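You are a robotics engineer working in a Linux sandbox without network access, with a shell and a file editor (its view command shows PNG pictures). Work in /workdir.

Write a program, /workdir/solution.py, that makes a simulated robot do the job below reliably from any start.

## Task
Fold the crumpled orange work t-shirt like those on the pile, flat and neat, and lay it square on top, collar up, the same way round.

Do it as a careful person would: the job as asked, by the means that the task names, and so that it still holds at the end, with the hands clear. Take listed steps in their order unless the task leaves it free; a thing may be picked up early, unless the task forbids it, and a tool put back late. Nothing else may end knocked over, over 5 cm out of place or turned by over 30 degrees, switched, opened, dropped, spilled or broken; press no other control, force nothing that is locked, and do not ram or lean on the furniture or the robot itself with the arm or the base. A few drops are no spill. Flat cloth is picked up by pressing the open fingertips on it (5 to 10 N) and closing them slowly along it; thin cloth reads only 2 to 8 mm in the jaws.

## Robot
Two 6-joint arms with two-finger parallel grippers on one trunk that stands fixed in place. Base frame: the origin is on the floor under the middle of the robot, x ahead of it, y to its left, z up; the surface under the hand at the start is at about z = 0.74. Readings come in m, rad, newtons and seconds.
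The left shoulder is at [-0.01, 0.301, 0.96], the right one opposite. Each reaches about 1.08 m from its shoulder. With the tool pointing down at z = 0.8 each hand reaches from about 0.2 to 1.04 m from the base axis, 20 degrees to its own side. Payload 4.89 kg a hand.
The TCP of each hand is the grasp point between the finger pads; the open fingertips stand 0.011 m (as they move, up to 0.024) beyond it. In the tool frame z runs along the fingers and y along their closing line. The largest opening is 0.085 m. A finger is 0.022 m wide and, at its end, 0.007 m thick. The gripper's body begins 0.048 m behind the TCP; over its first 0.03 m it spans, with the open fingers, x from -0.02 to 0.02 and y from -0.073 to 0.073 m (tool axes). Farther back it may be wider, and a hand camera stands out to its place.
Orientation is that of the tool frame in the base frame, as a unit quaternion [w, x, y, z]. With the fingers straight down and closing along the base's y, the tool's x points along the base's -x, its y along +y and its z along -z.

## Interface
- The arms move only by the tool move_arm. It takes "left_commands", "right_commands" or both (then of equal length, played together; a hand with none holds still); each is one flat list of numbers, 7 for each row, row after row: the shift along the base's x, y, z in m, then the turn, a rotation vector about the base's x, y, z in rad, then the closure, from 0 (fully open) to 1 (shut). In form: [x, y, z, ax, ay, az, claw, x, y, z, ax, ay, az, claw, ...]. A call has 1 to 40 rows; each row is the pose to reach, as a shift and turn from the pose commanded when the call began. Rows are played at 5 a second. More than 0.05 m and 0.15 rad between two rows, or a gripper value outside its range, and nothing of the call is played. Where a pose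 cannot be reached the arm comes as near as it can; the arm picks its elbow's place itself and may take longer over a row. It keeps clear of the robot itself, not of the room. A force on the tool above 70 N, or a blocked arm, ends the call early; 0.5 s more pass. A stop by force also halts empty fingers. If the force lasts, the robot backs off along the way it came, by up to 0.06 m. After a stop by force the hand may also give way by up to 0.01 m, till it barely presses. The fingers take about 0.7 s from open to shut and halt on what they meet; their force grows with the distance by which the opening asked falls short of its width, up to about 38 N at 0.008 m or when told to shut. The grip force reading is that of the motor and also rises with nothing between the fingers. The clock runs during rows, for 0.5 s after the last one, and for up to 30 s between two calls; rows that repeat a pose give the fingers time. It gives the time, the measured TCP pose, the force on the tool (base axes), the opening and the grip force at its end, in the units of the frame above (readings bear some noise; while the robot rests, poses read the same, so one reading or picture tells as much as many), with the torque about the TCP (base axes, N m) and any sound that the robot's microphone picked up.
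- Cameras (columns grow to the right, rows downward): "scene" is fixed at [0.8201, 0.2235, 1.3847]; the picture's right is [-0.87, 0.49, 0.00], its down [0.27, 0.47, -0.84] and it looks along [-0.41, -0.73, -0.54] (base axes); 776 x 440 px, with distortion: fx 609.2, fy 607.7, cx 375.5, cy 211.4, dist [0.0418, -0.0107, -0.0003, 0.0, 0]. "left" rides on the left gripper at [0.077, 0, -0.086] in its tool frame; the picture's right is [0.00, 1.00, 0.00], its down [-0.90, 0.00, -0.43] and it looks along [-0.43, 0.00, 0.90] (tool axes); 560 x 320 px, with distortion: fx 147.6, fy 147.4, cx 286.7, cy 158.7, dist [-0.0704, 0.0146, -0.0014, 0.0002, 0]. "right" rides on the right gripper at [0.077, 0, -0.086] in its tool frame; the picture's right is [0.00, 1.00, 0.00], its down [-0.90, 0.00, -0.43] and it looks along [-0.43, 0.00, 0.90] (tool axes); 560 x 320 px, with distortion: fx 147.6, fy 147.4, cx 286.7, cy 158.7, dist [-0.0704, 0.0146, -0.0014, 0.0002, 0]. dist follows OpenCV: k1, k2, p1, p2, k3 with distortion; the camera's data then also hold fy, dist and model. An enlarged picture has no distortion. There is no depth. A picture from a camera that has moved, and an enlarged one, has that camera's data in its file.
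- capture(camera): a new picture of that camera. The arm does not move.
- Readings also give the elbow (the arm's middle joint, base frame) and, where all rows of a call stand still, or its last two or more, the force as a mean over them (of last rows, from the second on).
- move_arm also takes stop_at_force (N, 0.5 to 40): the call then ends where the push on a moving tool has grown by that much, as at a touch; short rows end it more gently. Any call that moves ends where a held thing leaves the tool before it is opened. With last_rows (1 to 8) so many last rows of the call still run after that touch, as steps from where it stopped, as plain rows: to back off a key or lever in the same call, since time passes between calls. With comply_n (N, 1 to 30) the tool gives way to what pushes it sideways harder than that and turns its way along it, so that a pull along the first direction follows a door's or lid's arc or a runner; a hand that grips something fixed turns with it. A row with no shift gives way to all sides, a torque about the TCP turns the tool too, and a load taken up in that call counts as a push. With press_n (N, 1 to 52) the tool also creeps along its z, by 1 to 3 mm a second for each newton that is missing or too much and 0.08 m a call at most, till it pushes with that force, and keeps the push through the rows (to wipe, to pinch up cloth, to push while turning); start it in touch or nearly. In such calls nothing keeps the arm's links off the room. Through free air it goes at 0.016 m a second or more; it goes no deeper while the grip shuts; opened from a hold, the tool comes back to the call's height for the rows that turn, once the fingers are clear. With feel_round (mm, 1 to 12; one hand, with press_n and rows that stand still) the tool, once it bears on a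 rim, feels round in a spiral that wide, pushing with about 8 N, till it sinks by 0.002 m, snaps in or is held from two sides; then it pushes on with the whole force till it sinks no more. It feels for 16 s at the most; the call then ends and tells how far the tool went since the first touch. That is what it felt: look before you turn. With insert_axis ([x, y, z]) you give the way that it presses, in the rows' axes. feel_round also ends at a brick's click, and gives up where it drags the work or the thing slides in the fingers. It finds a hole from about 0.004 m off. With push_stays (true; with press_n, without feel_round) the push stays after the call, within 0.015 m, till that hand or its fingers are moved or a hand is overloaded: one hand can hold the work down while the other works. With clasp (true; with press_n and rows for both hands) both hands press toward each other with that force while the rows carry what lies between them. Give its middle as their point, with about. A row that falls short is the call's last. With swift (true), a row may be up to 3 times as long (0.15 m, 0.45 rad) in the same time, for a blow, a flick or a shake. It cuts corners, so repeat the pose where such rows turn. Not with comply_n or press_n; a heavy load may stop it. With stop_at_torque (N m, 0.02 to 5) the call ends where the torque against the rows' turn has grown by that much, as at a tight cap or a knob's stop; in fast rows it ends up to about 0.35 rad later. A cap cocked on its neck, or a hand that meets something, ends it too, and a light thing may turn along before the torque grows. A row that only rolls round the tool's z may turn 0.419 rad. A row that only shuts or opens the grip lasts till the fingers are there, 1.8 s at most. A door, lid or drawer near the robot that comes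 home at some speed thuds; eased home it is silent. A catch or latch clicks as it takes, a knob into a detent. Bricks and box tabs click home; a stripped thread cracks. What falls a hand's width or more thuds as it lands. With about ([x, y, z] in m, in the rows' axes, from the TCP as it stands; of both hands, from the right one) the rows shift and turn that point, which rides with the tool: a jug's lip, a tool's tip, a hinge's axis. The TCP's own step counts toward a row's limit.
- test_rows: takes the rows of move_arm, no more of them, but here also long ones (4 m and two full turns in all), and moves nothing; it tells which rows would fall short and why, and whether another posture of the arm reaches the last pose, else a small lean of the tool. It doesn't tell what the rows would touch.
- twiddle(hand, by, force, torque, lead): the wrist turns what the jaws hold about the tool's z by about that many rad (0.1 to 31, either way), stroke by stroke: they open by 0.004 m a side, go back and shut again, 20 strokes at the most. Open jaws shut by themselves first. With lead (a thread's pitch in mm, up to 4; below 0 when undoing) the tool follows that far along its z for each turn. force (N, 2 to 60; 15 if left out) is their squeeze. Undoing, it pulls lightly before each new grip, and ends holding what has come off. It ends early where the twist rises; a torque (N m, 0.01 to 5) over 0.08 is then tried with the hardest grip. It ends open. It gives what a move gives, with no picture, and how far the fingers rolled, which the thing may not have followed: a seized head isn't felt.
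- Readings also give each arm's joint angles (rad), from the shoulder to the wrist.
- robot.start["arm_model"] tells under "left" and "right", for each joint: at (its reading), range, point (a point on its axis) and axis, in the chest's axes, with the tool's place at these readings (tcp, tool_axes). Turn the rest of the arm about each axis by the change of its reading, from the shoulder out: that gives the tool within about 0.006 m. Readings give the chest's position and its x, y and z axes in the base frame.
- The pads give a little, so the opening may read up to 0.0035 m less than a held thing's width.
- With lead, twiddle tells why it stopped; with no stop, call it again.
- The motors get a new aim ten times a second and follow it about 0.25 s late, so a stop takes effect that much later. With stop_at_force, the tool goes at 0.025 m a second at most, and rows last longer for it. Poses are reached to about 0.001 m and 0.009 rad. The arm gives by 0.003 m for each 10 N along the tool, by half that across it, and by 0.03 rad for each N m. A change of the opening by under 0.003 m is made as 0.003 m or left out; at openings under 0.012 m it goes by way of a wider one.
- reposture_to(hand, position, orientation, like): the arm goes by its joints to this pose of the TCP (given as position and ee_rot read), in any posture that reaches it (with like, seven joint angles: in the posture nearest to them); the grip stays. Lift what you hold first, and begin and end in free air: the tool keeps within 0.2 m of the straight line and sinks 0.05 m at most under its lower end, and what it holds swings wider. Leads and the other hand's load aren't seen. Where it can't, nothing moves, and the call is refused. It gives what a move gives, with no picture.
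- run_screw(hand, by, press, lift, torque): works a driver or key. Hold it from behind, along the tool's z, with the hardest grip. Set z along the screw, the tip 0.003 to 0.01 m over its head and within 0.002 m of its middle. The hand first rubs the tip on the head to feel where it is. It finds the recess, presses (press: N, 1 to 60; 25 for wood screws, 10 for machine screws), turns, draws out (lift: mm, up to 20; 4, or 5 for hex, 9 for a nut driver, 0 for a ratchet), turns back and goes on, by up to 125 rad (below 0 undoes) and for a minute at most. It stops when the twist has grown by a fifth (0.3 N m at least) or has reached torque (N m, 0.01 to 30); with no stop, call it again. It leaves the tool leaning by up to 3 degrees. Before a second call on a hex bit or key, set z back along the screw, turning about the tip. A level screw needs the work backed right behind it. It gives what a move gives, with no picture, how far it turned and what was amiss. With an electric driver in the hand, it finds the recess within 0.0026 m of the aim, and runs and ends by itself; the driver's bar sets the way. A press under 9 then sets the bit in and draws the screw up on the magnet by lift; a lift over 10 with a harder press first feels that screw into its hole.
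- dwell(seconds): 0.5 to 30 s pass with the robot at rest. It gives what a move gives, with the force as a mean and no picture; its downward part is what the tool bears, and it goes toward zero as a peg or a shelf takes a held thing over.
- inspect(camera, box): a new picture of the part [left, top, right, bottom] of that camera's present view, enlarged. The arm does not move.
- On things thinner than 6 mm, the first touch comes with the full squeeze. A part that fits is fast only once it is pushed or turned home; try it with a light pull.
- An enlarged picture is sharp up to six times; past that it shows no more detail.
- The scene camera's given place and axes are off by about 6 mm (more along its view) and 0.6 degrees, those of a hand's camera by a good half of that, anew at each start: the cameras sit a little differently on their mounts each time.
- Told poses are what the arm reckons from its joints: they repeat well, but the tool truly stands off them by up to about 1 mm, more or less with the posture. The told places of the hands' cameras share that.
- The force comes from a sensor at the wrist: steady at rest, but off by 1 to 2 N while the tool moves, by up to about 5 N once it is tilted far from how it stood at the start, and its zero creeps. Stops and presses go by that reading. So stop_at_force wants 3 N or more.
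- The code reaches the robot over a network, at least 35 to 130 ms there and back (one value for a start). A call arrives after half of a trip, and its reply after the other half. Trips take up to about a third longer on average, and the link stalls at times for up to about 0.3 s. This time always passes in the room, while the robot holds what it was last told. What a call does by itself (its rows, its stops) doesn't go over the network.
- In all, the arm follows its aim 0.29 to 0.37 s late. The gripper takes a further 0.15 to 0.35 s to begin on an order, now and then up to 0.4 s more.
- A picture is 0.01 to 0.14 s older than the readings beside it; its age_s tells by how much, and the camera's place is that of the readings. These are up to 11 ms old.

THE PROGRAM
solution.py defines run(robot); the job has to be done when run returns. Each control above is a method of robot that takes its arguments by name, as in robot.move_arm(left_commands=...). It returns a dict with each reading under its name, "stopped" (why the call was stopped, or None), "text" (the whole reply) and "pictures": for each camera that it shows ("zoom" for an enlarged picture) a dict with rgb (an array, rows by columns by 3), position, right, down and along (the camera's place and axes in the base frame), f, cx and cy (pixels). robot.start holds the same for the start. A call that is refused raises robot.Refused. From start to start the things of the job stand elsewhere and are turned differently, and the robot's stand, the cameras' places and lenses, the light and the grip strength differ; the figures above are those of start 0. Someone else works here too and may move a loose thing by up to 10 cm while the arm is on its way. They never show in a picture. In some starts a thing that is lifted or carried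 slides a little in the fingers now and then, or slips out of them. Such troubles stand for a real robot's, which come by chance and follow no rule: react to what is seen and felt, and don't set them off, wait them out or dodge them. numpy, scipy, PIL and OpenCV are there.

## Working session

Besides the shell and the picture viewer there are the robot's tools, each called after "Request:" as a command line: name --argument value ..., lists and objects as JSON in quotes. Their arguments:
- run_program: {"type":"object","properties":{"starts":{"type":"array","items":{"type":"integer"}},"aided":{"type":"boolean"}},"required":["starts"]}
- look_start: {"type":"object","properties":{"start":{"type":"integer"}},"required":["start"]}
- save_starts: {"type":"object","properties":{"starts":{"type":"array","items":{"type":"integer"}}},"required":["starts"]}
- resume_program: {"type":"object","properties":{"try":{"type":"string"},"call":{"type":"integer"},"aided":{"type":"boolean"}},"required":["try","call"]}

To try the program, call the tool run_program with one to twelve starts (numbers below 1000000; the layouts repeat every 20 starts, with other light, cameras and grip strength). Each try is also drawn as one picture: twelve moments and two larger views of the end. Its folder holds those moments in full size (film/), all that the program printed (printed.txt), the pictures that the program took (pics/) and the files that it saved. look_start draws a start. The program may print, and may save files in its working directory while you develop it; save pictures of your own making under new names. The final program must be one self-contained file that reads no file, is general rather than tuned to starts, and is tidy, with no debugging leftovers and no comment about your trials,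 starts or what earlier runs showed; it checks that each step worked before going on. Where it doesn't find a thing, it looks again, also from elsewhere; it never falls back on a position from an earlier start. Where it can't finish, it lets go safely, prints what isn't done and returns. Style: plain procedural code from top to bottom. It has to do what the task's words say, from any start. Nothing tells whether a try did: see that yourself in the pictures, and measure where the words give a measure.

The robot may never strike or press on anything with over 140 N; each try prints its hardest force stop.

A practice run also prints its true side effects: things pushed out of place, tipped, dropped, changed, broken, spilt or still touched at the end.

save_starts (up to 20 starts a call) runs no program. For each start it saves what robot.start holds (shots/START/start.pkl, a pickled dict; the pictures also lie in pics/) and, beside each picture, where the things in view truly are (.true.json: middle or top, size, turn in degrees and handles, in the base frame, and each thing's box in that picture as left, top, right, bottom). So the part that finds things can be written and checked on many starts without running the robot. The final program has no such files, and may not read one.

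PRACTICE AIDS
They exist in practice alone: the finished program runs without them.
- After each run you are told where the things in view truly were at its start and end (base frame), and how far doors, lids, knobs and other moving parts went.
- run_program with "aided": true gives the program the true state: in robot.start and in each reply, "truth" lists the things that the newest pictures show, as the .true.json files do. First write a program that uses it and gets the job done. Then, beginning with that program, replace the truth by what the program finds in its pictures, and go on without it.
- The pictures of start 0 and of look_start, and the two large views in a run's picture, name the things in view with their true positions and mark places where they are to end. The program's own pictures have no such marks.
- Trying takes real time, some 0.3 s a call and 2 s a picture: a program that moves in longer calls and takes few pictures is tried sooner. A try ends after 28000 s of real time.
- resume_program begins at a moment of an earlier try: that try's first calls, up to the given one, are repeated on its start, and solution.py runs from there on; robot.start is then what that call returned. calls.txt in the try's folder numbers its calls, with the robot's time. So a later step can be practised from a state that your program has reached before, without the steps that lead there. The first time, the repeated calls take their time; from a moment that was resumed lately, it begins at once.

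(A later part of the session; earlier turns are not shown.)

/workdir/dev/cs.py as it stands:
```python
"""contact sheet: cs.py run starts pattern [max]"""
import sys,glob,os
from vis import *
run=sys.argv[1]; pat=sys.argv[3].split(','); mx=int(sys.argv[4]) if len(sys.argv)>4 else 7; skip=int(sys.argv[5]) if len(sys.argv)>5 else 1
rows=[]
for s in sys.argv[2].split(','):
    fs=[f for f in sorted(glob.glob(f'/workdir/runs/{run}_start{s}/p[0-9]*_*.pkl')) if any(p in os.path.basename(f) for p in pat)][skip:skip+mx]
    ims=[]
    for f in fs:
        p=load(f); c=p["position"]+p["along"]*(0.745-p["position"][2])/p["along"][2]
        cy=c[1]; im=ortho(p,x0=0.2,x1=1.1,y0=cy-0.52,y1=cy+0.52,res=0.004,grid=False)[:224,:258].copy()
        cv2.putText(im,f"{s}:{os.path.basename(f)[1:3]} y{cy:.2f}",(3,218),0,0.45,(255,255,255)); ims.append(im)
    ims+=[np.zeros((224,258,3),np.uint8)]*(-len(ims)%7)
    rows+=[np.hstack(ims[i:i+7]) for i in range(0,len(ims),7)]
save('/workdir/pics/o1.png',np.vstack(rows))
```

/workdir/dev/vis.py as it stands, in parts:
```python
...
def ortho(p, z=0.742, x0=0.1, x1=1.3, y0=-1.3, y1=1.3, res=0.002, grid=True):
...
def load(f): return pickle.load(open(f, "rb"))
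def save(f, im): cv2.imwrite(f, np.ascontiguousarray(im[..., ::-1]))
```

View /workdir/runs/020_start47/film.png

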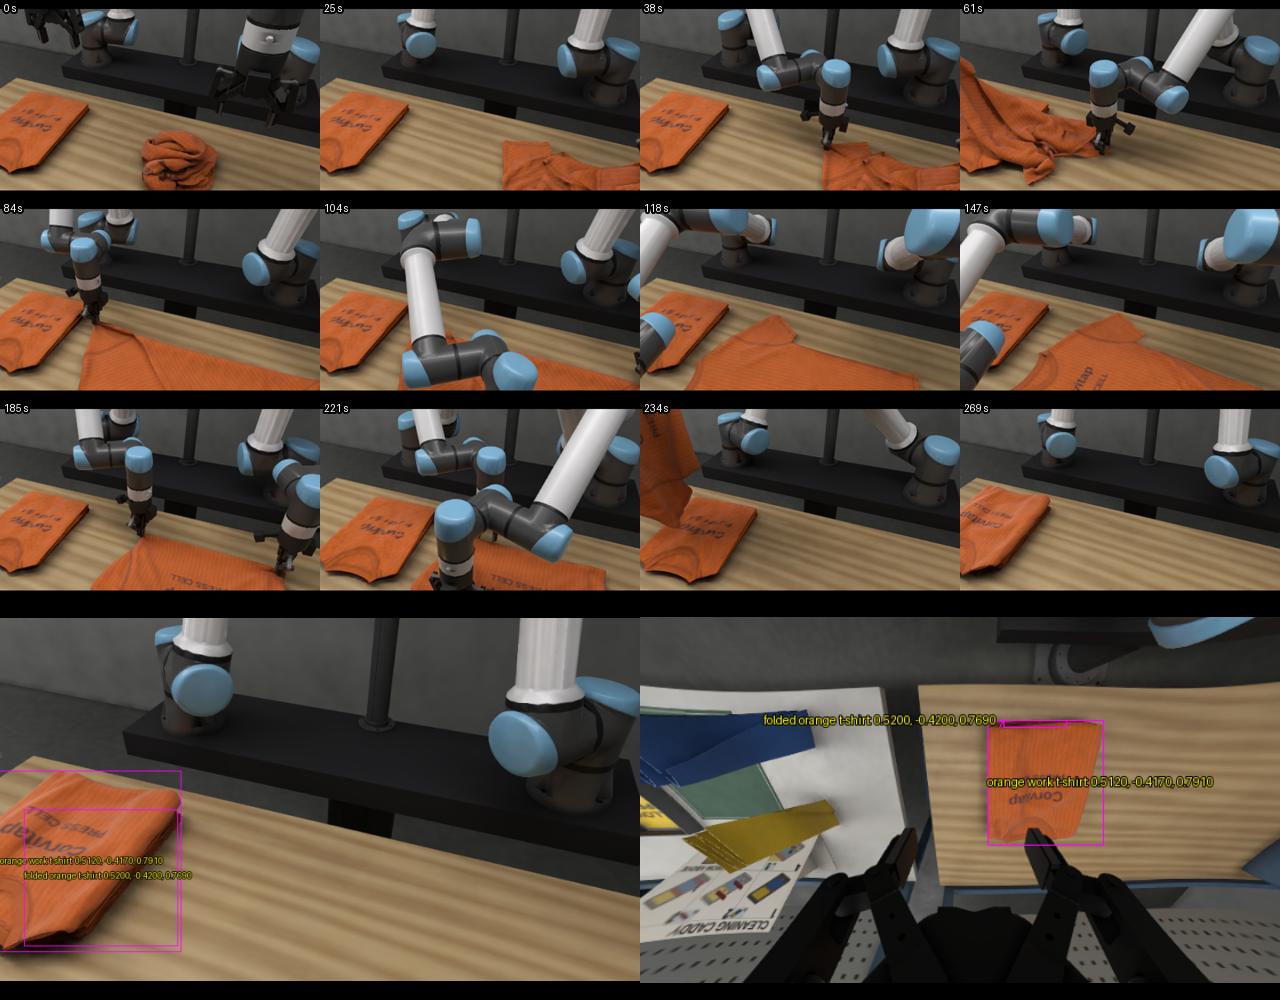

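```bash
cd /workdir && for s in 45 54; do grep -n -B8 -A3 "stopped in row" runs/020_start$s/log.txt | cut -c1-330 | head -40; done; grep -A14 "fit 8 " runs/020_start40/log.txt | cut -c1-260; grep -E "^(survey|take|spread)" runs/020_start4[0147]/log.txt runs/020_start5[0124]/log.txt | cut -c15-150
```

```text
4-  edges [0.0, 0.0, 0.0, 0.667] lengths [0.631, 0.633] width 0.03
5-[heap] real 51 call 7 clk 15.2 stop None | l [0.408, 0.13, 0.8301] F[-0.1, -0.3, 1.1] w0.0124 g40.4 | r [0.4199, -0.6198, 1.1503] F[0.1, -0.3, 0.2] w0.0851 g0.1
6-[hung] real 94 call 8 clk 19.3 stop None | l [0.5164, 0.0717, 1.4035] F[0.6, 0.1, -1.2] w0.0121 g40.1 | r [0.42, -0.62, 1.1503] F[0.4, 0.0, 0.0] w0.0851 g0.1
7-spot right [0.366, 0.139] 90
8-[pinched] real 273 call 15 clk 37.1 stop None | l [0.5199, 0.5191, 0.9243] F[-0.2, -0.2, -0.5] w0.0121 g39.7 | r [0.3665, 0.1393, 0.7665] F[0.2, 0.2, 8.7] w0.0032 g38.6
9-[hung] real 354 call 18 clk 45.5 stop None | l [0.4199, 0.6197, 1.1501] F[0.2, -0.1, -0.3] w0.0851 g0.2 | r [0.5047, 0.0527, 1.6461] F[1.1, 1.0, 1.7] w0.0032 g38.3
10-spot left [0.452, 0.043] -90
11-[pinched] real 534 call 25 clk 63.8 stop None | l [0.4516, 0.0426, 0.7666] F[-0.4, -0.4, 7.2] w0.0029 g28.6 | r [0.5198, -0.4807, 1.0908] F[-0.3, 0.1, -0.6] w0.0029 g36.6
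12:    ! stopped stopped in row 7 (right hand): the force on the tool changed by as much as was asked; the commanded pose now lies on the row's line, as far along as the tool got
13:[taut] real 678 call 28 clk 76.3 stop stopped in row 7 (right hand): the force on the tool changed by as much as was asked; the commanded pose now lies on the row's line, as far along as the tool got | l [0.6702, 0.6268, 1.3114] F[-0.1, -2.2, -0.9] w0.0029 g27.8 | r [0.666, -0.1901, 1.3103] F[0.5, 2.5, -0.9] w0.0029 g36.5
14-stretch 0.785
15-[hanging] real 705 call 29 clk 78.8 stop None | l [0.8715, 0.6104, 1.2323] F[0.6, -1.6, -0.7] w0.0029 g27.1 | r [0.871, -0.1769, 1.2318] F[0.0, 1.7, 0.4] w0.0029 g36.1
16-[down] real 756 call 30 clk 83.0 stop None | l [0.4202, 0.6118, 0.7802] F[0.5, -0.9, 0.1] w0.0023 g27.1 | r [0.4197, -0.1741, 0.7798] F[0.3, 0.2, 0.2] w0.0029 g36.3
--
21-[pinched] real 825 call 38 clk 102.6 stop None | l [0.428, 0.584, 0.767] F[-0.9, -0.9, 8.4] w0.0032 g36.4 | r [0.825, 0.1855, 0.7679] F[-1.2, 2.3, 7.1] w0.0029 g34.6
22-spread -1 over False sleeve False 0.87 0.168
23-[hanging] real 907 call 40 clk 110.0 stop None | l [0.29, 0.4655, 1.3315] F[0.0, -0.9, -0.6] w0.0032 g35.4 | r [0.2895, -0.1286, 1.3288] F[-0.1, 1.1, -0.5] w0.0029 g34.4
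24-[down] real 956 call 41 clk 115.2 stop None | l [0.8699, 0.4525, 0.7773] F[-0.4, -0.1, -0.1] w0.0032 g35.6 | r [0.8702, -0.1161, 0.7748] F[-0.2, -0.6, 1.1] w0.0029 g34.8
25-[LOOK] real 979 call 45 clk 121.7 stop None | l [0.4111, 0.1366, 1.2898] F[1.1, -0.3, 0.0] w0.0851 g0.2 | r [0.4196, -0.6197, 1.1449] F[-0.1, 0.1, 0.4] w0.0851 g0.0
26-  fit 6 [0.641, 0.466, 3.196] score 1.924 area 0.293 print 0 sides [1, -1]
27-  edges [1.0, 1.0, 1.0, 1.0] lengths [0.607, 0.618] width 0.417
28-take [0.442, 0.422] [0.408, -0.106] -3.684 -1.0 [[90, 0], [90, 0]]
29:    ! stopped stopped in row 2 (right hand): the force on the tool changed by as much as was asked; the commanded pose now lies on the row's line, as far along as the tool got
30-[pinched] real 1053 call 49 clk 135.7 stop None | l [0.4423, 0.4224, 0.7673] F[1.7, -0.1, 7.0] w0.0029 g41.5 | r [0.4085, -0.106, 0.7666] F[-0.5, -0.2, 4.2] w0.0036 g33.2
31-spread 1 over True sleeve True 0.885 0.189
32-[hanging] real 1117 call 51 clk 142.1 stop None | l [0.2641, 0.4653, 1.3706] F[-0.2, -0.7, -0.6] w0.0029 g41.8 | r [0.2643, -0.0888, 1.3715] F[0.2, 0.3, -0.3] w0.0036 g33.0
33-[down] real 1175 call 52 clk 147.2 stop None | l [0.8841, 0.453, 0.7771] F[-1.0, 0.3, 0.2] w0.0029 g41.2 | r [0.8843, -0.0764, 0.777] F[-0.4, 0.1, -0.1] w0.0036 g32.8
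34-[LOOK] real 1203 call 56 clk 154.1 stop None | l [0.4111, 0.1362, 1.289] F[0.2, 0.0, -0.3] w0.0851 g0.0 | r [0.4188, -0.6203, 1.1481] F[0.5, -0.2, 0.0] w0.0835 g0.1
35-  fit 7 [0.684, 0.499, 3.057] score 2.021 area 0.308 print 1 sides [1, -1]
36-  edges [1.0, 1.0, 1.0, 1.0] lengths [0.618, 0.621] width 0.439
37-take [0.871, 0.174] [0.434, 0.214] -95.236 -1.0 [[90, 0], [90, 0]]
38:    ! stopped stopped in row 20 (left hand): the arm was blocked (arm near the other arm); the commanded pose is now the measured one
39:[pinch not reached] real 1209 call 58 clk 160.0 stop stopped in row 20 (left hand): the arm was blocked (arm near the other arm); the commanded pose is now the measured one | l [0.8142, 0.1703, 0.9479] F[0.7, 1.5, -0.5] w0.038 g0.0 | r [0.4289, 0.1091, 0.9307] F[1.5, 0.2, -0.5] w0.0403 g0.1
40-[LOOK] real 1215 call 62 clk 165.9 stop None | l [0.4097, 0.1746, 1.2929] F[0.4, 0.3, -0.1] w0.0832 g0.0 | r [0.4206, -0.6214, 1.1509] F[-0.2, -0.7, 0.4] w0.0851 g0.0
41-  fit 8 [0.683, 0.499, 3.058] score 2.003 area 0.308 print 1 sides [1, -1]
42-  edges [1.0, 1.0, 1.0, 1.0] lengths [0.618, 0.621] width 0.438
43-take [0.87, 0.174] [0.434, 0.215] -95.32 -1.0 [[90, 0], [90, 0]]
44:    ! stopped stopped in row 20 (left hand): the arm was blocked (arm near the other arm); the commanded pose is now the measured one
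45:[pinch not reached] real 1220 call 64 clk 171.9 stop stopped in row 20 (left hand): the arm was blocked (arm near the other arm); the commanded pose is now the measured one | l [0.8142, 0.1743, 0.9506] F[1.2, 1.3, -1.2] w0.038 g0.0 | r [0.4313, 0.1113, 0.9336] F[1.3, 0.2, 0.0] w0.038 g0.0
46-[LOOK] real 1227 call 68 clk 178.4 stop None | l [0.41, 0.1761, 1.2923] F[0.2, -0.3, -0.5] w0.0835 g0.1 | r [0.4202, -0.6214, 1.1504] F[0.2, -0.1, 0.2] w0.0848 g0.0
4-  edges [0.0, 0.0, 0.0, 0.649] lengths [0.631, 0.632] width 0.03
5-[heap] real 43 call 7 clk 14.7 stop None | l [0.5423, 0.0697, 0.8302] F[0.0, -0.5, 0.8] w0.012 g22.1 | r [0.4199, -0.6199, 1.1499] F[-0.2, 0.2, -0.8] w0.0851 g0.1
6-[hung] real 90 call 8 clk 18.9 stop None | l [0.5161, 0.0237, 1.4029] F[-0.8, -0.2, -1.1] w0.0112 g21.4 | r [0.4198, -0.6199, 1.15] F[-0.5, 0.3, -0.5] w0.0851 g0.0
7-spot right [0.451, 0.215] 90
8-[pinched] real 314 call 15 clk 42.0 stop None | l [0.5198, 0.4699, 0.9238] F[-0.4, 0.0, -0.5] w0.0112 g20.8 | r [0.4523, 0.216, 0.7673] F[-0.1, 0.5, 8.0] w0.0045 g7.3
9-[hung] real 412 call 18 clk 50.8 stop None | l [0.4203, 0.6193, 1.1499] F[-0.6, 0.6, -0.4] w0.0851 g0.1 | r [0.5037, 0.0046, 1.6468] F[0.9, -1.9, 0.3] w0.0045 g6.9
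10-spot left [0.547, 0.053] -90
11-[pinched] real 558 call 25 clk 74.0 stop None | l [0.5476, 0.0532, 0.7669] F[0.5, -0.5, 6.9] w0.0072 g2.8 | r [0.519, -0.5308, 1.0901] F[-0.5, 0.4, 0.4] w0.004 g6.5
12:    ! stopped stopped in row 6 (left hand): the force on the tool changed by as much as was asked; the commanded pose now lies on the row's line, as far along as the tool got
13:[taut] real 643 call 28 clk 84.2 stop stopped in row 6 (left hand): the force on the tool changed by as much as was asked; the commanded pose now lies on the row's line, as far along as the tool got | l [0.6695, 0.5715, 1.3099] F[-0.8, -2.0, -0.9] w0.0024 g20.6 | r [0.6669, -0.2334, 1.3102] F[-0.1, 2.5, 0.0] w0.004 g6.1
14-stretch 0.774
15-[hanging] real 664 call 29 clk 86.8 stop None | l [0.8712, 0.5557, 1.2322] F[-0.3, -1.5, -0.8] w0.0024 g20.6 | r [0.8713, -0.2186, 1.2321] F[0.4, 0.9, -0.2] w0.004 g6.9
16-[down] real 707 call 30 clk 91.0 stop None | l [0.42, 0.5574, 0.7807] F[0.4, -1.1, 0.5] w0.0024 g20.2 | r [0.4205, -0.2169, 0.7803] F[0.6, 1.6, 0.2] w0.004 g6.1
--
21-[pinched] real 796 call 38 clk 112.0 stop None | l [0.4221, 0.5563, 0.7649] F[-1.9, -3.7, 19.1] w0.004 g24.1 | r [0.8083, 0.1481, 0.769] F[0.5, -1.0, 7.5] w0.0035 g17.7
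22-spread -1 over False sleeve False 0.87 0.119
23-[hanging] real 881 call 40 clk 119.1 stop None | l [0.2895, 0.4161, 1.3323] F[-0.6, -1.0, -0.1] w0.004 g23.7 | r [0.2893, -0.1778, 1.3289] F[-0.2, 1.3, -0.3] w0.0035 g17.9
24-[down] real 936 call 41 clk 124.3 stop None | l [0.8693, 0.4038, 0.7782] F[-1.0, 0.2, -0.3] w0.004 g24.0 | r [0.8684, -0.1652, 0.7755] F[-0.9, -0.2, 0.9] w0.0035 g17.7
25-[LOOK] real 967 call 45 clk 130.8 stop None | l [0.5108, 0.0876, 1.2902] F[0.0, 0.2, 0.3] w0.0832 g0.1 | r [0.4194, -0.6195, 1.1449] F[0.3, 0.1, -0.1] w0.0832 g0.1
26-  fit 6 [0.65, 0.41, 3.178] score 1.94 area 0.296 print 0 sides [1, -1]
27-  edges [1.0, 1.0, 1.0, 1.0] lengths [0.615, 0.628] width 0.418
28-take [0.448, 0.38] [0.412, -0.166] -3.772 -1.0 [[90, 0], [90, 0]]
29:    ! stopped stopped in row 2 (right hand): the force on the tool changed by as much as was asked; the commanded pose now lies on the row's line, as far along as the tool got
30-[pinched] real 1088 call 49 clk 147.1 stop None | l [0.4483, 0.3801, 0.7663] F[-0.7, 0.2, 8.1] w0.008 g3.6 | r [0.4121, -0.166, 0.7663] F[0.6, -0.1, 7.1] w0.004 g19.1
31-spread 1 over True sleeve True 0.885 0.149
32-[hanging] real 1207 call 51 clk 153.6 stop None | l [0.2648, 0.4348, 1.3711] F[-0.4, -0.1, -0.7] w0.0024 g20.0 | r [0.264, -0.1375, 1.3702] F[-0.4, 0.7, -1.2] w0.0035 g18.6
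33-[down] real 1280 call 52 clk 158.8 stop None | l [0.8837, 0.4222, 0.777] F[-1.1, 0.6, 0.4] w0.0024 g18.8 | r [0.8832, -0.1248, 0.7768] F[-1.1, 0.2, 0.3] w0.0035 g17.3
34-[LOOK] real 1305 call 56 clk 165.5 stop None | l [0.5103, 0.0967, 1.2894] F[-0.1, 0.3, -0.3] w0.0851 g0.1 | r [0.4191, -0.6201, 1.1465] F[-0.1, 1.1, -0.7] w0.0835 g0.2
35-  fit 7 [0.661, 0.462, 3.057] score 1.943 area 0.316 print 1 sides [1, -1]
36-  edges [1.0, 1.0, 1.0, 1.0] lengths [0.628, 0.634] width 0.442
37-take [0.851, 0.136] [0.411, 0.178] -95.469 -1.0 [[90, 0], [90, 0]]
38:    ! stopped stopped in row 19 (left hand): the arm was blocked (arm near the other arm); the commanded pose is now the measured one
39:[pinch not reached] real 1310 call 58 clk 171.7 stop stopped in row 19 (left hand): the arm was blocked (arm near the other arm); the commanded pose is now the measured one | l [0.8055, 0.132, 0.9524] F[0.3, 1.8, 0.0] w0.0381 g0.1 | r [0.4095, 0.0718, 0.9327] F[0.2, 1.3, -0.2] w0.0384 g0.0
40-[LOOK] real 1316 call 62 clk 177.6 stop None | l [0.5104, 0.136, 1.2906] F[-0.3, 0.3, 0.2] w0.0848 g0.0 | r [0.4208, -0.6218, 1.1505] F[-0.3, 0.5, -0.4] w0.0851 g0.1
41-  fit 8 [0.662, 0.461, 3.057] score 1.956 area 0.316 print 1 sides [1, -1]
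42-  edges [1.0, 1.0, 1.0, 1.0] lengths [0.629, 0.634] width 0.443
43-take [0.852, 0.136] [0.411, 0.178] -95.492 -1.0 [[90, 0], [90, 0]]
44-    ! left hand ou row 19 (row 19: the arm would meet the other arm; short by 0.021 m and 0.017 rad) [[0.811, 0.136, 0.948], [0.411, 0.081, 0.933]]
45-    ! right hand o row 19 (row 19: the arm would meet the other arm; short by 0.037 m and 0.0 rad) [[0.811, 0.136, 0.948], [0.411, 0.081, 0.933]]
46:    ! stopped stopped in row 19 (left hand): the arm was blocked (arm near the other arm); the commanded pose is now the measured one
  fit 8 [0.668, -0.016, 3.169] score 1.926 area 0.302 print 1 sides [1, -1]
  edges [1.0, 1.0, 1.0, 1.0] lengths [0.639, 0.624] width 0.418
take [0.881, -0.312] [0.465, -0.344] -85.6 -1.0 [[45.0, 0.038], [90.0, 0.0]]
    ? test left hand would fall short: row 25, 26, 27 (row 25: joint 3 at its end (1 is at the shoulder); short by 0.035 m and 0.0 rad; no clear posture reaches the last pose from here)
take [0.881, -0.312] [0.465, -0.344] -85.6 0.06 [[45.0, 0.038], [60.0, 0.0]]
    ? test left hand would fall short: row 25, 26, 27 (row 25: joint 3 at its end (1 is at the shoulder); short by 0.035 m and 0.0 rad; no clear posture reaches the last pose from here)
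take [0.881, -0.312] [0.465, -0.344] -85.6 0.11 [[45.0, 0.038], [45.0, 0.0]]
    ? test left hand would fall short: row 25, 26, 27 (row 25: joint 3 at its end (1 is at the shoulder); short by 0.035 m and 0.0 rad; no clear posture reaches the last pose from here)
take [0.881, -0.312] [0.465, -0.344] -85.6 0.16 [[45.0, 0.038], [15.0, 0.0]]
    ? test left hand would fall short: row 25, 26, 27 (row 25: joint 3 at its end (1 is at the shoulder); short by 0.035 m and 0.0 rad; no clear posture reaches the last pose from here)
take [0.881, -0.312] [0.465, -0.344] -85.6 -1.0 [[45.0, 0.038], [90.0, 0.0]]
    ? test left hand would fall short: row 25, 26, 27 (row 25: joint 3 at its end (1 is at the shoulder); short by 0.035 m and 0.0 rad; no clear posture reaches the last pose from here)
take [0.881, -0.312] [0.465, -0.344] -85.6 0.06 [[45.0, 0.038], [60.0, 0.0]]
    ? test left hand would fall short: row 25, 26, 27 (row 25: joint 3 at its end (1 is at the shoulder); short by 0.035 m and 0.0 rad; no clear posture reaches the last pose from here)
take [0.881, -0.312] [0.465, -0.344] -85.6 0.11 [[45.0, 0.038], [45.0, 0.0]]
40/log.txt:survey [0.628, -0.927, -1.559] 0.352 [0.758, 0.102] -0.494
40/log.txt:take [0.442, 0.164] [0.844, -0.236] 45.143 -1.0 [[-90, 0], [90, 0]]
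40/log.txt:spread -1 over False sleeve False 0.87 -0.322
40/log.txt:take [0.881, -0.312] [0.465, -0.344] -85.6 -1.0 [[45.0, 0.038], [90.0, 0.0]]
40/log.txt:take [0.881, -0.312] [0.465, -0.344] -85.6 0.06 [[45.0, 0.038], [60.0, 0.0]]
40/log.txt:take [0.881, -0.312] [0.465, -0.344] -85.6 0.11 [[45.0, 0.038], [45.0, 0.0]]
40/log.txt:take [0.881, -0.312] [0.465, -0.344] -85.6 0.16 [[45.0, 0.038], [15.0, 0.0]]
40/log.txt:take [0.881, -0.312] [0.465, -0.344] -85.6 -1.0 [[45.0, 0.038], [90.0, 0.0]]
40/log.txt:take [0.881, -0.312] [0.465, -0.344] -85.6 0.06 [[45.0, 0.038], [60.0, 0.0]]
40/log.txt:take [0.881, -0.312] [0.465, -0.344] -85.6 0.11 [[45.0, 0.038], [45.0, 0.0]]
40/log.txt:take [0.881, -0.312] [0.465, -0.344] -85.6 0.16 [[45.0, 0.038], [15.0, 0.0]]
40/log.txt:take [0.881, -0.312] [0.465, -0.344] -85.641 -1.0 [[45.0, 0.038], [90.0, 0.0]]
40/log.txt:take [0.881, -0.312] [0.465, -0.344] -85.641 0.06 [[45.0, 0.038], [60.0, 0.0]]
40/log.txt:take [0.881, -0.312] [0.465, -0.344] -85.641 0.11 [[45.0, 0.038], [45.0, 0.0]]
40/log.txt:take [0.881, -0.312] [0.465, -0.344] -85.641 0.16 [[45.0, 0.038], [15.0, 0.0]]
40/log.txt:take [0.881, -0.312] [0.465, -0.344] -85.641 -1.0 [[45.0, 0.038], [90.0, 0.0]]
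40/log.txt:take [0.881, -0.312] [0.465, -0.344] -85.641 0.06 [[45.0, 0.038], [60.0, 0.0]]
40/log.txt:take [0.881, -0.312] [0.465, -0.344] -85.641 0.11 [[45.0, 0.038], [45.0, 0.0]]
40/log.txt:take [0.881, -0.312] [0.465, -0.344] -85.641 0.16 [[45.0, 0.038], [15.0, 0.0]]
40/log.txt:take [0.47, -0.048] [0.414, -0.588] -5.921 -1.0 [[90, 0], [90, 0]]
40/log.txt:spread 1 over True sleeve True 0.885 -0.234
40/log.txt:take [0.458, 0.086] [0.378, -0.458] -8.366 -1.0 [[90, 0], [90, 0]]
40/log.txt:spread 1 over True sleeve True 0.885 -0.238
40/log.txt:take [0.873, -0.257] [0.431, -0.239] -92.335 -1.0 [[60, 0], [90, 0]]
40/log.txt:take [0.642, 0.068] [0.386, 0.063] -88.712 -1.0 [[90, 0], [90, 0]]
41/log.txt:survey [0.567, -0.272, -1.563] 0.282 [0.718, 0.798] 0.296
41/log.txt:take [0.822, 0.53] [0.654, -0.02] -16.986 -1.0 [[90, 0], [90, 0]]
41/log.txt:spread -1 over False sleeve False 0.87 0.274
41/log.txt:take [0.426, 0.542] [0.412, 0.014] -1.519 -1.0 [[90, 0], [90, 0]]
41/log.txt:spread 1 over True sleeve True 0.885 0.29
41/log.txt:take [0.856, 0.273] [0.415, 0.3] -93.474 -1.0 [[90, 0], [90, 0]]
41/log.txt:take [0.856, 0.273] [0.415, 0.3] -93.474 0.06 [[90.0, 0.0], [75.0, 0.0]]
41/log.txt:take [0.675, 0.085] [0.418, 0.088] -90.611 -1.0 [[90, 0], [90, 0]]
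44/log.txt:survey [0.472, -0.28, -1.56] 0.198 [0.598, 0.738] 0.288
44/log.txt:take [0.388, 0.568] [0.812, 0.188] 48.132 -1.0 [[90, 0], [120, 0]]
44/log.txt:spread -1 over False sleeve False 0.87 0.263
44/log.txt:take [0.436, 0.52] [0.408, -0.02] -2.968 -1.0 [[90, 0], [90, 0]]
44/log.txt:spread 1 over True sleeve True 0.885 0.288
44/log.txt:take [0.853, 0.275] [0.419, 0.306] -94.042 -1.0 [[90, 0], [90, 0]]
44/log.txt:take [0.853, 0.275] [0.419, 0.306] -94.042 0.06 [[90, 0], [75, 0]]
47/log.txt:survey [0.529, -0.422, -1.563] 0.254 [0.664, 0.608] 0.143
47/log.txt:take [0.416, 0.528] [0.822, 0.124] 45.141 -1.0 [[90, 0], [105, 0]]
47/log.txt:spread -1 over False sleeve False 0.87 0.122
47/log.txt:take [0.44, 0.38] [0.408, -0.152] -3.442 -1.0 [[90, 0], [90, 0]]
47/log.txt:spread 1 over True sleeve True 0.885 0.142
47/log.txt:take [0.859, 0.129] [0.423, 0.168] -95.146 -1.0 [[90, 0], [90, 0]]
47/log.txt:take [0.859, 0.129] [0.423, 0.168] -95.146 0.06 [[90, 0], [75, 0]]
47/log.txt:take [0.677, 0.052] [0.422, 0.05] -89.554 -1.0 [[90, 0], [90, 0]]
50/log.txt:survey [0.77, -0.471, -1.573] 0.494 [0.926, 0.564] 0.007
50/log.txt:take [0.9, 0.226] [0.562, -0.248] -35.492 -1.0 [[90, 0], [90, 0]]
50/log.txt:spread 1 over False sleeve False 0.989 0.013
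50/log.txt:take [0.573, 0.04] [0.991, 0.026] 88.088 -1.0 [[-90.0, 0.0], [-90.0, 0.0]]
50/log.txt:take [0.777, 0.203] [0.532, 0.201] -89.346 -1.0 [[90, 0], [90, 0]]
51/log.txt:survey [0.572, -0.471, -1.556] 0.298 [0.708, 0.56] -0.028
51/log.txt:take [0.782, 0.202] [0.432, -0.238] -38.501 -1.0 [[90, 0], [90, 0]]
51/log.txt:spread 1 over False sleeve False 0.87 0.003
51/log.txt:take [0.447, 0.021] [0.865, 0.012] 88.766 -1.0 [[-90, 0], [-90, 0]]
51/log.txt:take [0.692, 0.054] [0.434, 0.053] -89.823 -1.0 [[90, 0], [90, 0]]
52/log.txt:survey [0.57, -0.682, -1.559] 0.294 [0.712, 0.348] -0.264
52/log.txt:take [0.826, 0.044] [0.424, -0.376] -43.746 -1.0 [[90, 0], [90, 0]]
52/log.txt:spread 1 over False sleeve False 0.87 -0.08
52/log.txt:take [0.41, 0.208] [0.454, -0.332] 4.658 -1.0 [[90, 0], [90, 0]]
52/log.txt:spread -1 over True sleeve True 0.885 -0.08
52/log.txt:take [0.422, -0.115] [0.861, -0.062] 96.907 -1.0 [[-90, 0], [-90, 0]]
52/log.txt:take [0.422, -0.115] [0.861, -0.062] 96.907 0.06 [[-75, 0], [-90, 0]]
52/log.txt:take [0.574, 0.021] [0.325, 0.025] -91.049 -1.0 [[90, 0], [90, 0]]
54/log.txt:survey [0.615, -0.423, -1.574] 0.34 [0.77, 0.614] 0.113
54/log.txt:take [0.422, 0.556] [0.814, 0.144] 43.575 -1.0 [[90, 0], [105, 0]]
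54/log.txt:spread -1 over False sleeve False 0.87 0.119
54/log.txt:take [0.448, 0.38] [0.412, -0.166] -3.772 -1.0 [[90, 0], [90, 0]]
54/log.txt:spread 1 over True sleeve True 0.885 0.149
54/log.txt:take [0.851, 0.136] [0.411, 0.178] -95.469 -1.0 [[90, 0], [90, 0]]
54/log.txt:take [0.852, 0.136] [0.411, 0.178] -95.492 -1.0 [[90, 0], [90, 0]]
54/log.txt:take [0.44, 0.464] [0.416, -0.126] -2.329 -1.0 [[90, 0], [90, 0]]
54/log.txt:spread 1 over True sleeve False 0.87 0.13
54/log.txt:take [0.42, 0.402] [0.41, -0.146] -1.045 -1.0 [[90, 0], [90, 0]]
54/log.txt:spread 1 over True sleeve True 0.885 0.149
54/log.txt:take [0.868, 0.136] [0.432, 0.166] -93.936 -1.0 [[90, 0], [90, 0]]
54/log.txt:take [0.868, 0.136] [0.432, 0.166] -93.936 0.06 [[90, 0], [75, 0]]
54/log.txt:take [0.675, 0.106] [0.424, 0.1] -88.584 -1.0 [[90, 0], [90, 0]]
```

```bash
cd /workdir/dev && cat > fl.py <<'EOF'
"""fl.py run start:n,start:n ... -> enlarged flat views"""
import sys,glob
from vis import *
ims=[]
for a in sys.argv[2].split(','):
    s,n=a.split(':'); f=glob.glob(f'/workdir/runs/{sys.argv[1]}_start{s}/p{int(n):02d}_*.pkl')[0]; p=load(f)
    o=ortho(p,z=0.745,res=0.004,grid=False).astype(float); m=((o[...,0]>1.7*o[...,1])&(o[...,0]>50)).astype(np.uint8)
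    k,lab,st,ce=cv2.connectedComponentsWithStats(m); i=1+st[1:,4].argmax(); cx,cy=1.3-(st[i,1]+st[i,3]/2)*.004,1.3-(st[i,0]+st[i,2]/2)*.004
    res=0.0021; im=ortho(p,z=0.745,x0=cx-res*180,x1=cx+res*181,y0=cy-res*190,y1=cy+res*191,res=res,grid=False)[:360,:380].copy()
    cv2.putText(im,a,(4,354),0,0.6,(255,255,255)); ims.append(im)
ims+=[np.zeros_like(ims[0])]*(-len(ims)%5)
save('/workdir/pics/o1.png',np.vstack([np.hstack(ims[i:i+5]) for i in range(0,len(ims),5)]))
EOF
python3 fl.py 020 45:6,45:7,45:10,45:11,54:7,54:10,54:11,40:8,40:11,40:12,41:7,43:9,47:7,52:9,59:6; cp ../pics/o1.png ../pics/o2.png; python3 cs.py 020 42,52,40,43 shirt,tail 14 1; grep -E "^\[" ../runs/020_start40/log.txt | cut -c1-50 | tail -8;  grep -E "^\[" ../runs/020_start54/log.txt | cut -c1-50 | tail -8
```

```text
[hanging] real 1789 call 123 clk 298.6 stop None |
[down] real 1831 call 124 clk 302.9 stop None | l 
[pushed] real 1878 call 135 clk 330.9 stop None | 
[pinched] real 1936 call 146 clk 353.8 stop None |
[hanging] real 2004 call 148 clk 361.5 stop None |
[down] real 2072 call 151 clk 370.5 stop None | l 
[pushed] real 2216 call 160 clk 396.9 stop None | 
[END] real 2224 call 165 clk 404.9 stop None | l [
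[hanging] real 1898 call 98 clk 287.7 stop None | 
[down] real 1930 call 99 clk 291.9 stop None | l [
[pushed] real 1964 call 109 clk 312.8 stop None | 
[pinched] real 2061 call 120 clk 338.6 stop None |
[hanging] real 2134 call 122 clk 346.0 stop None |
[down] real 2241 call 125 clk 355.6 stop None | l 
[pushed] real 2285 call 133 clk 374.3 stop None | 
[END] real 2298 call 138 clk 382.1 stop None | l [
```

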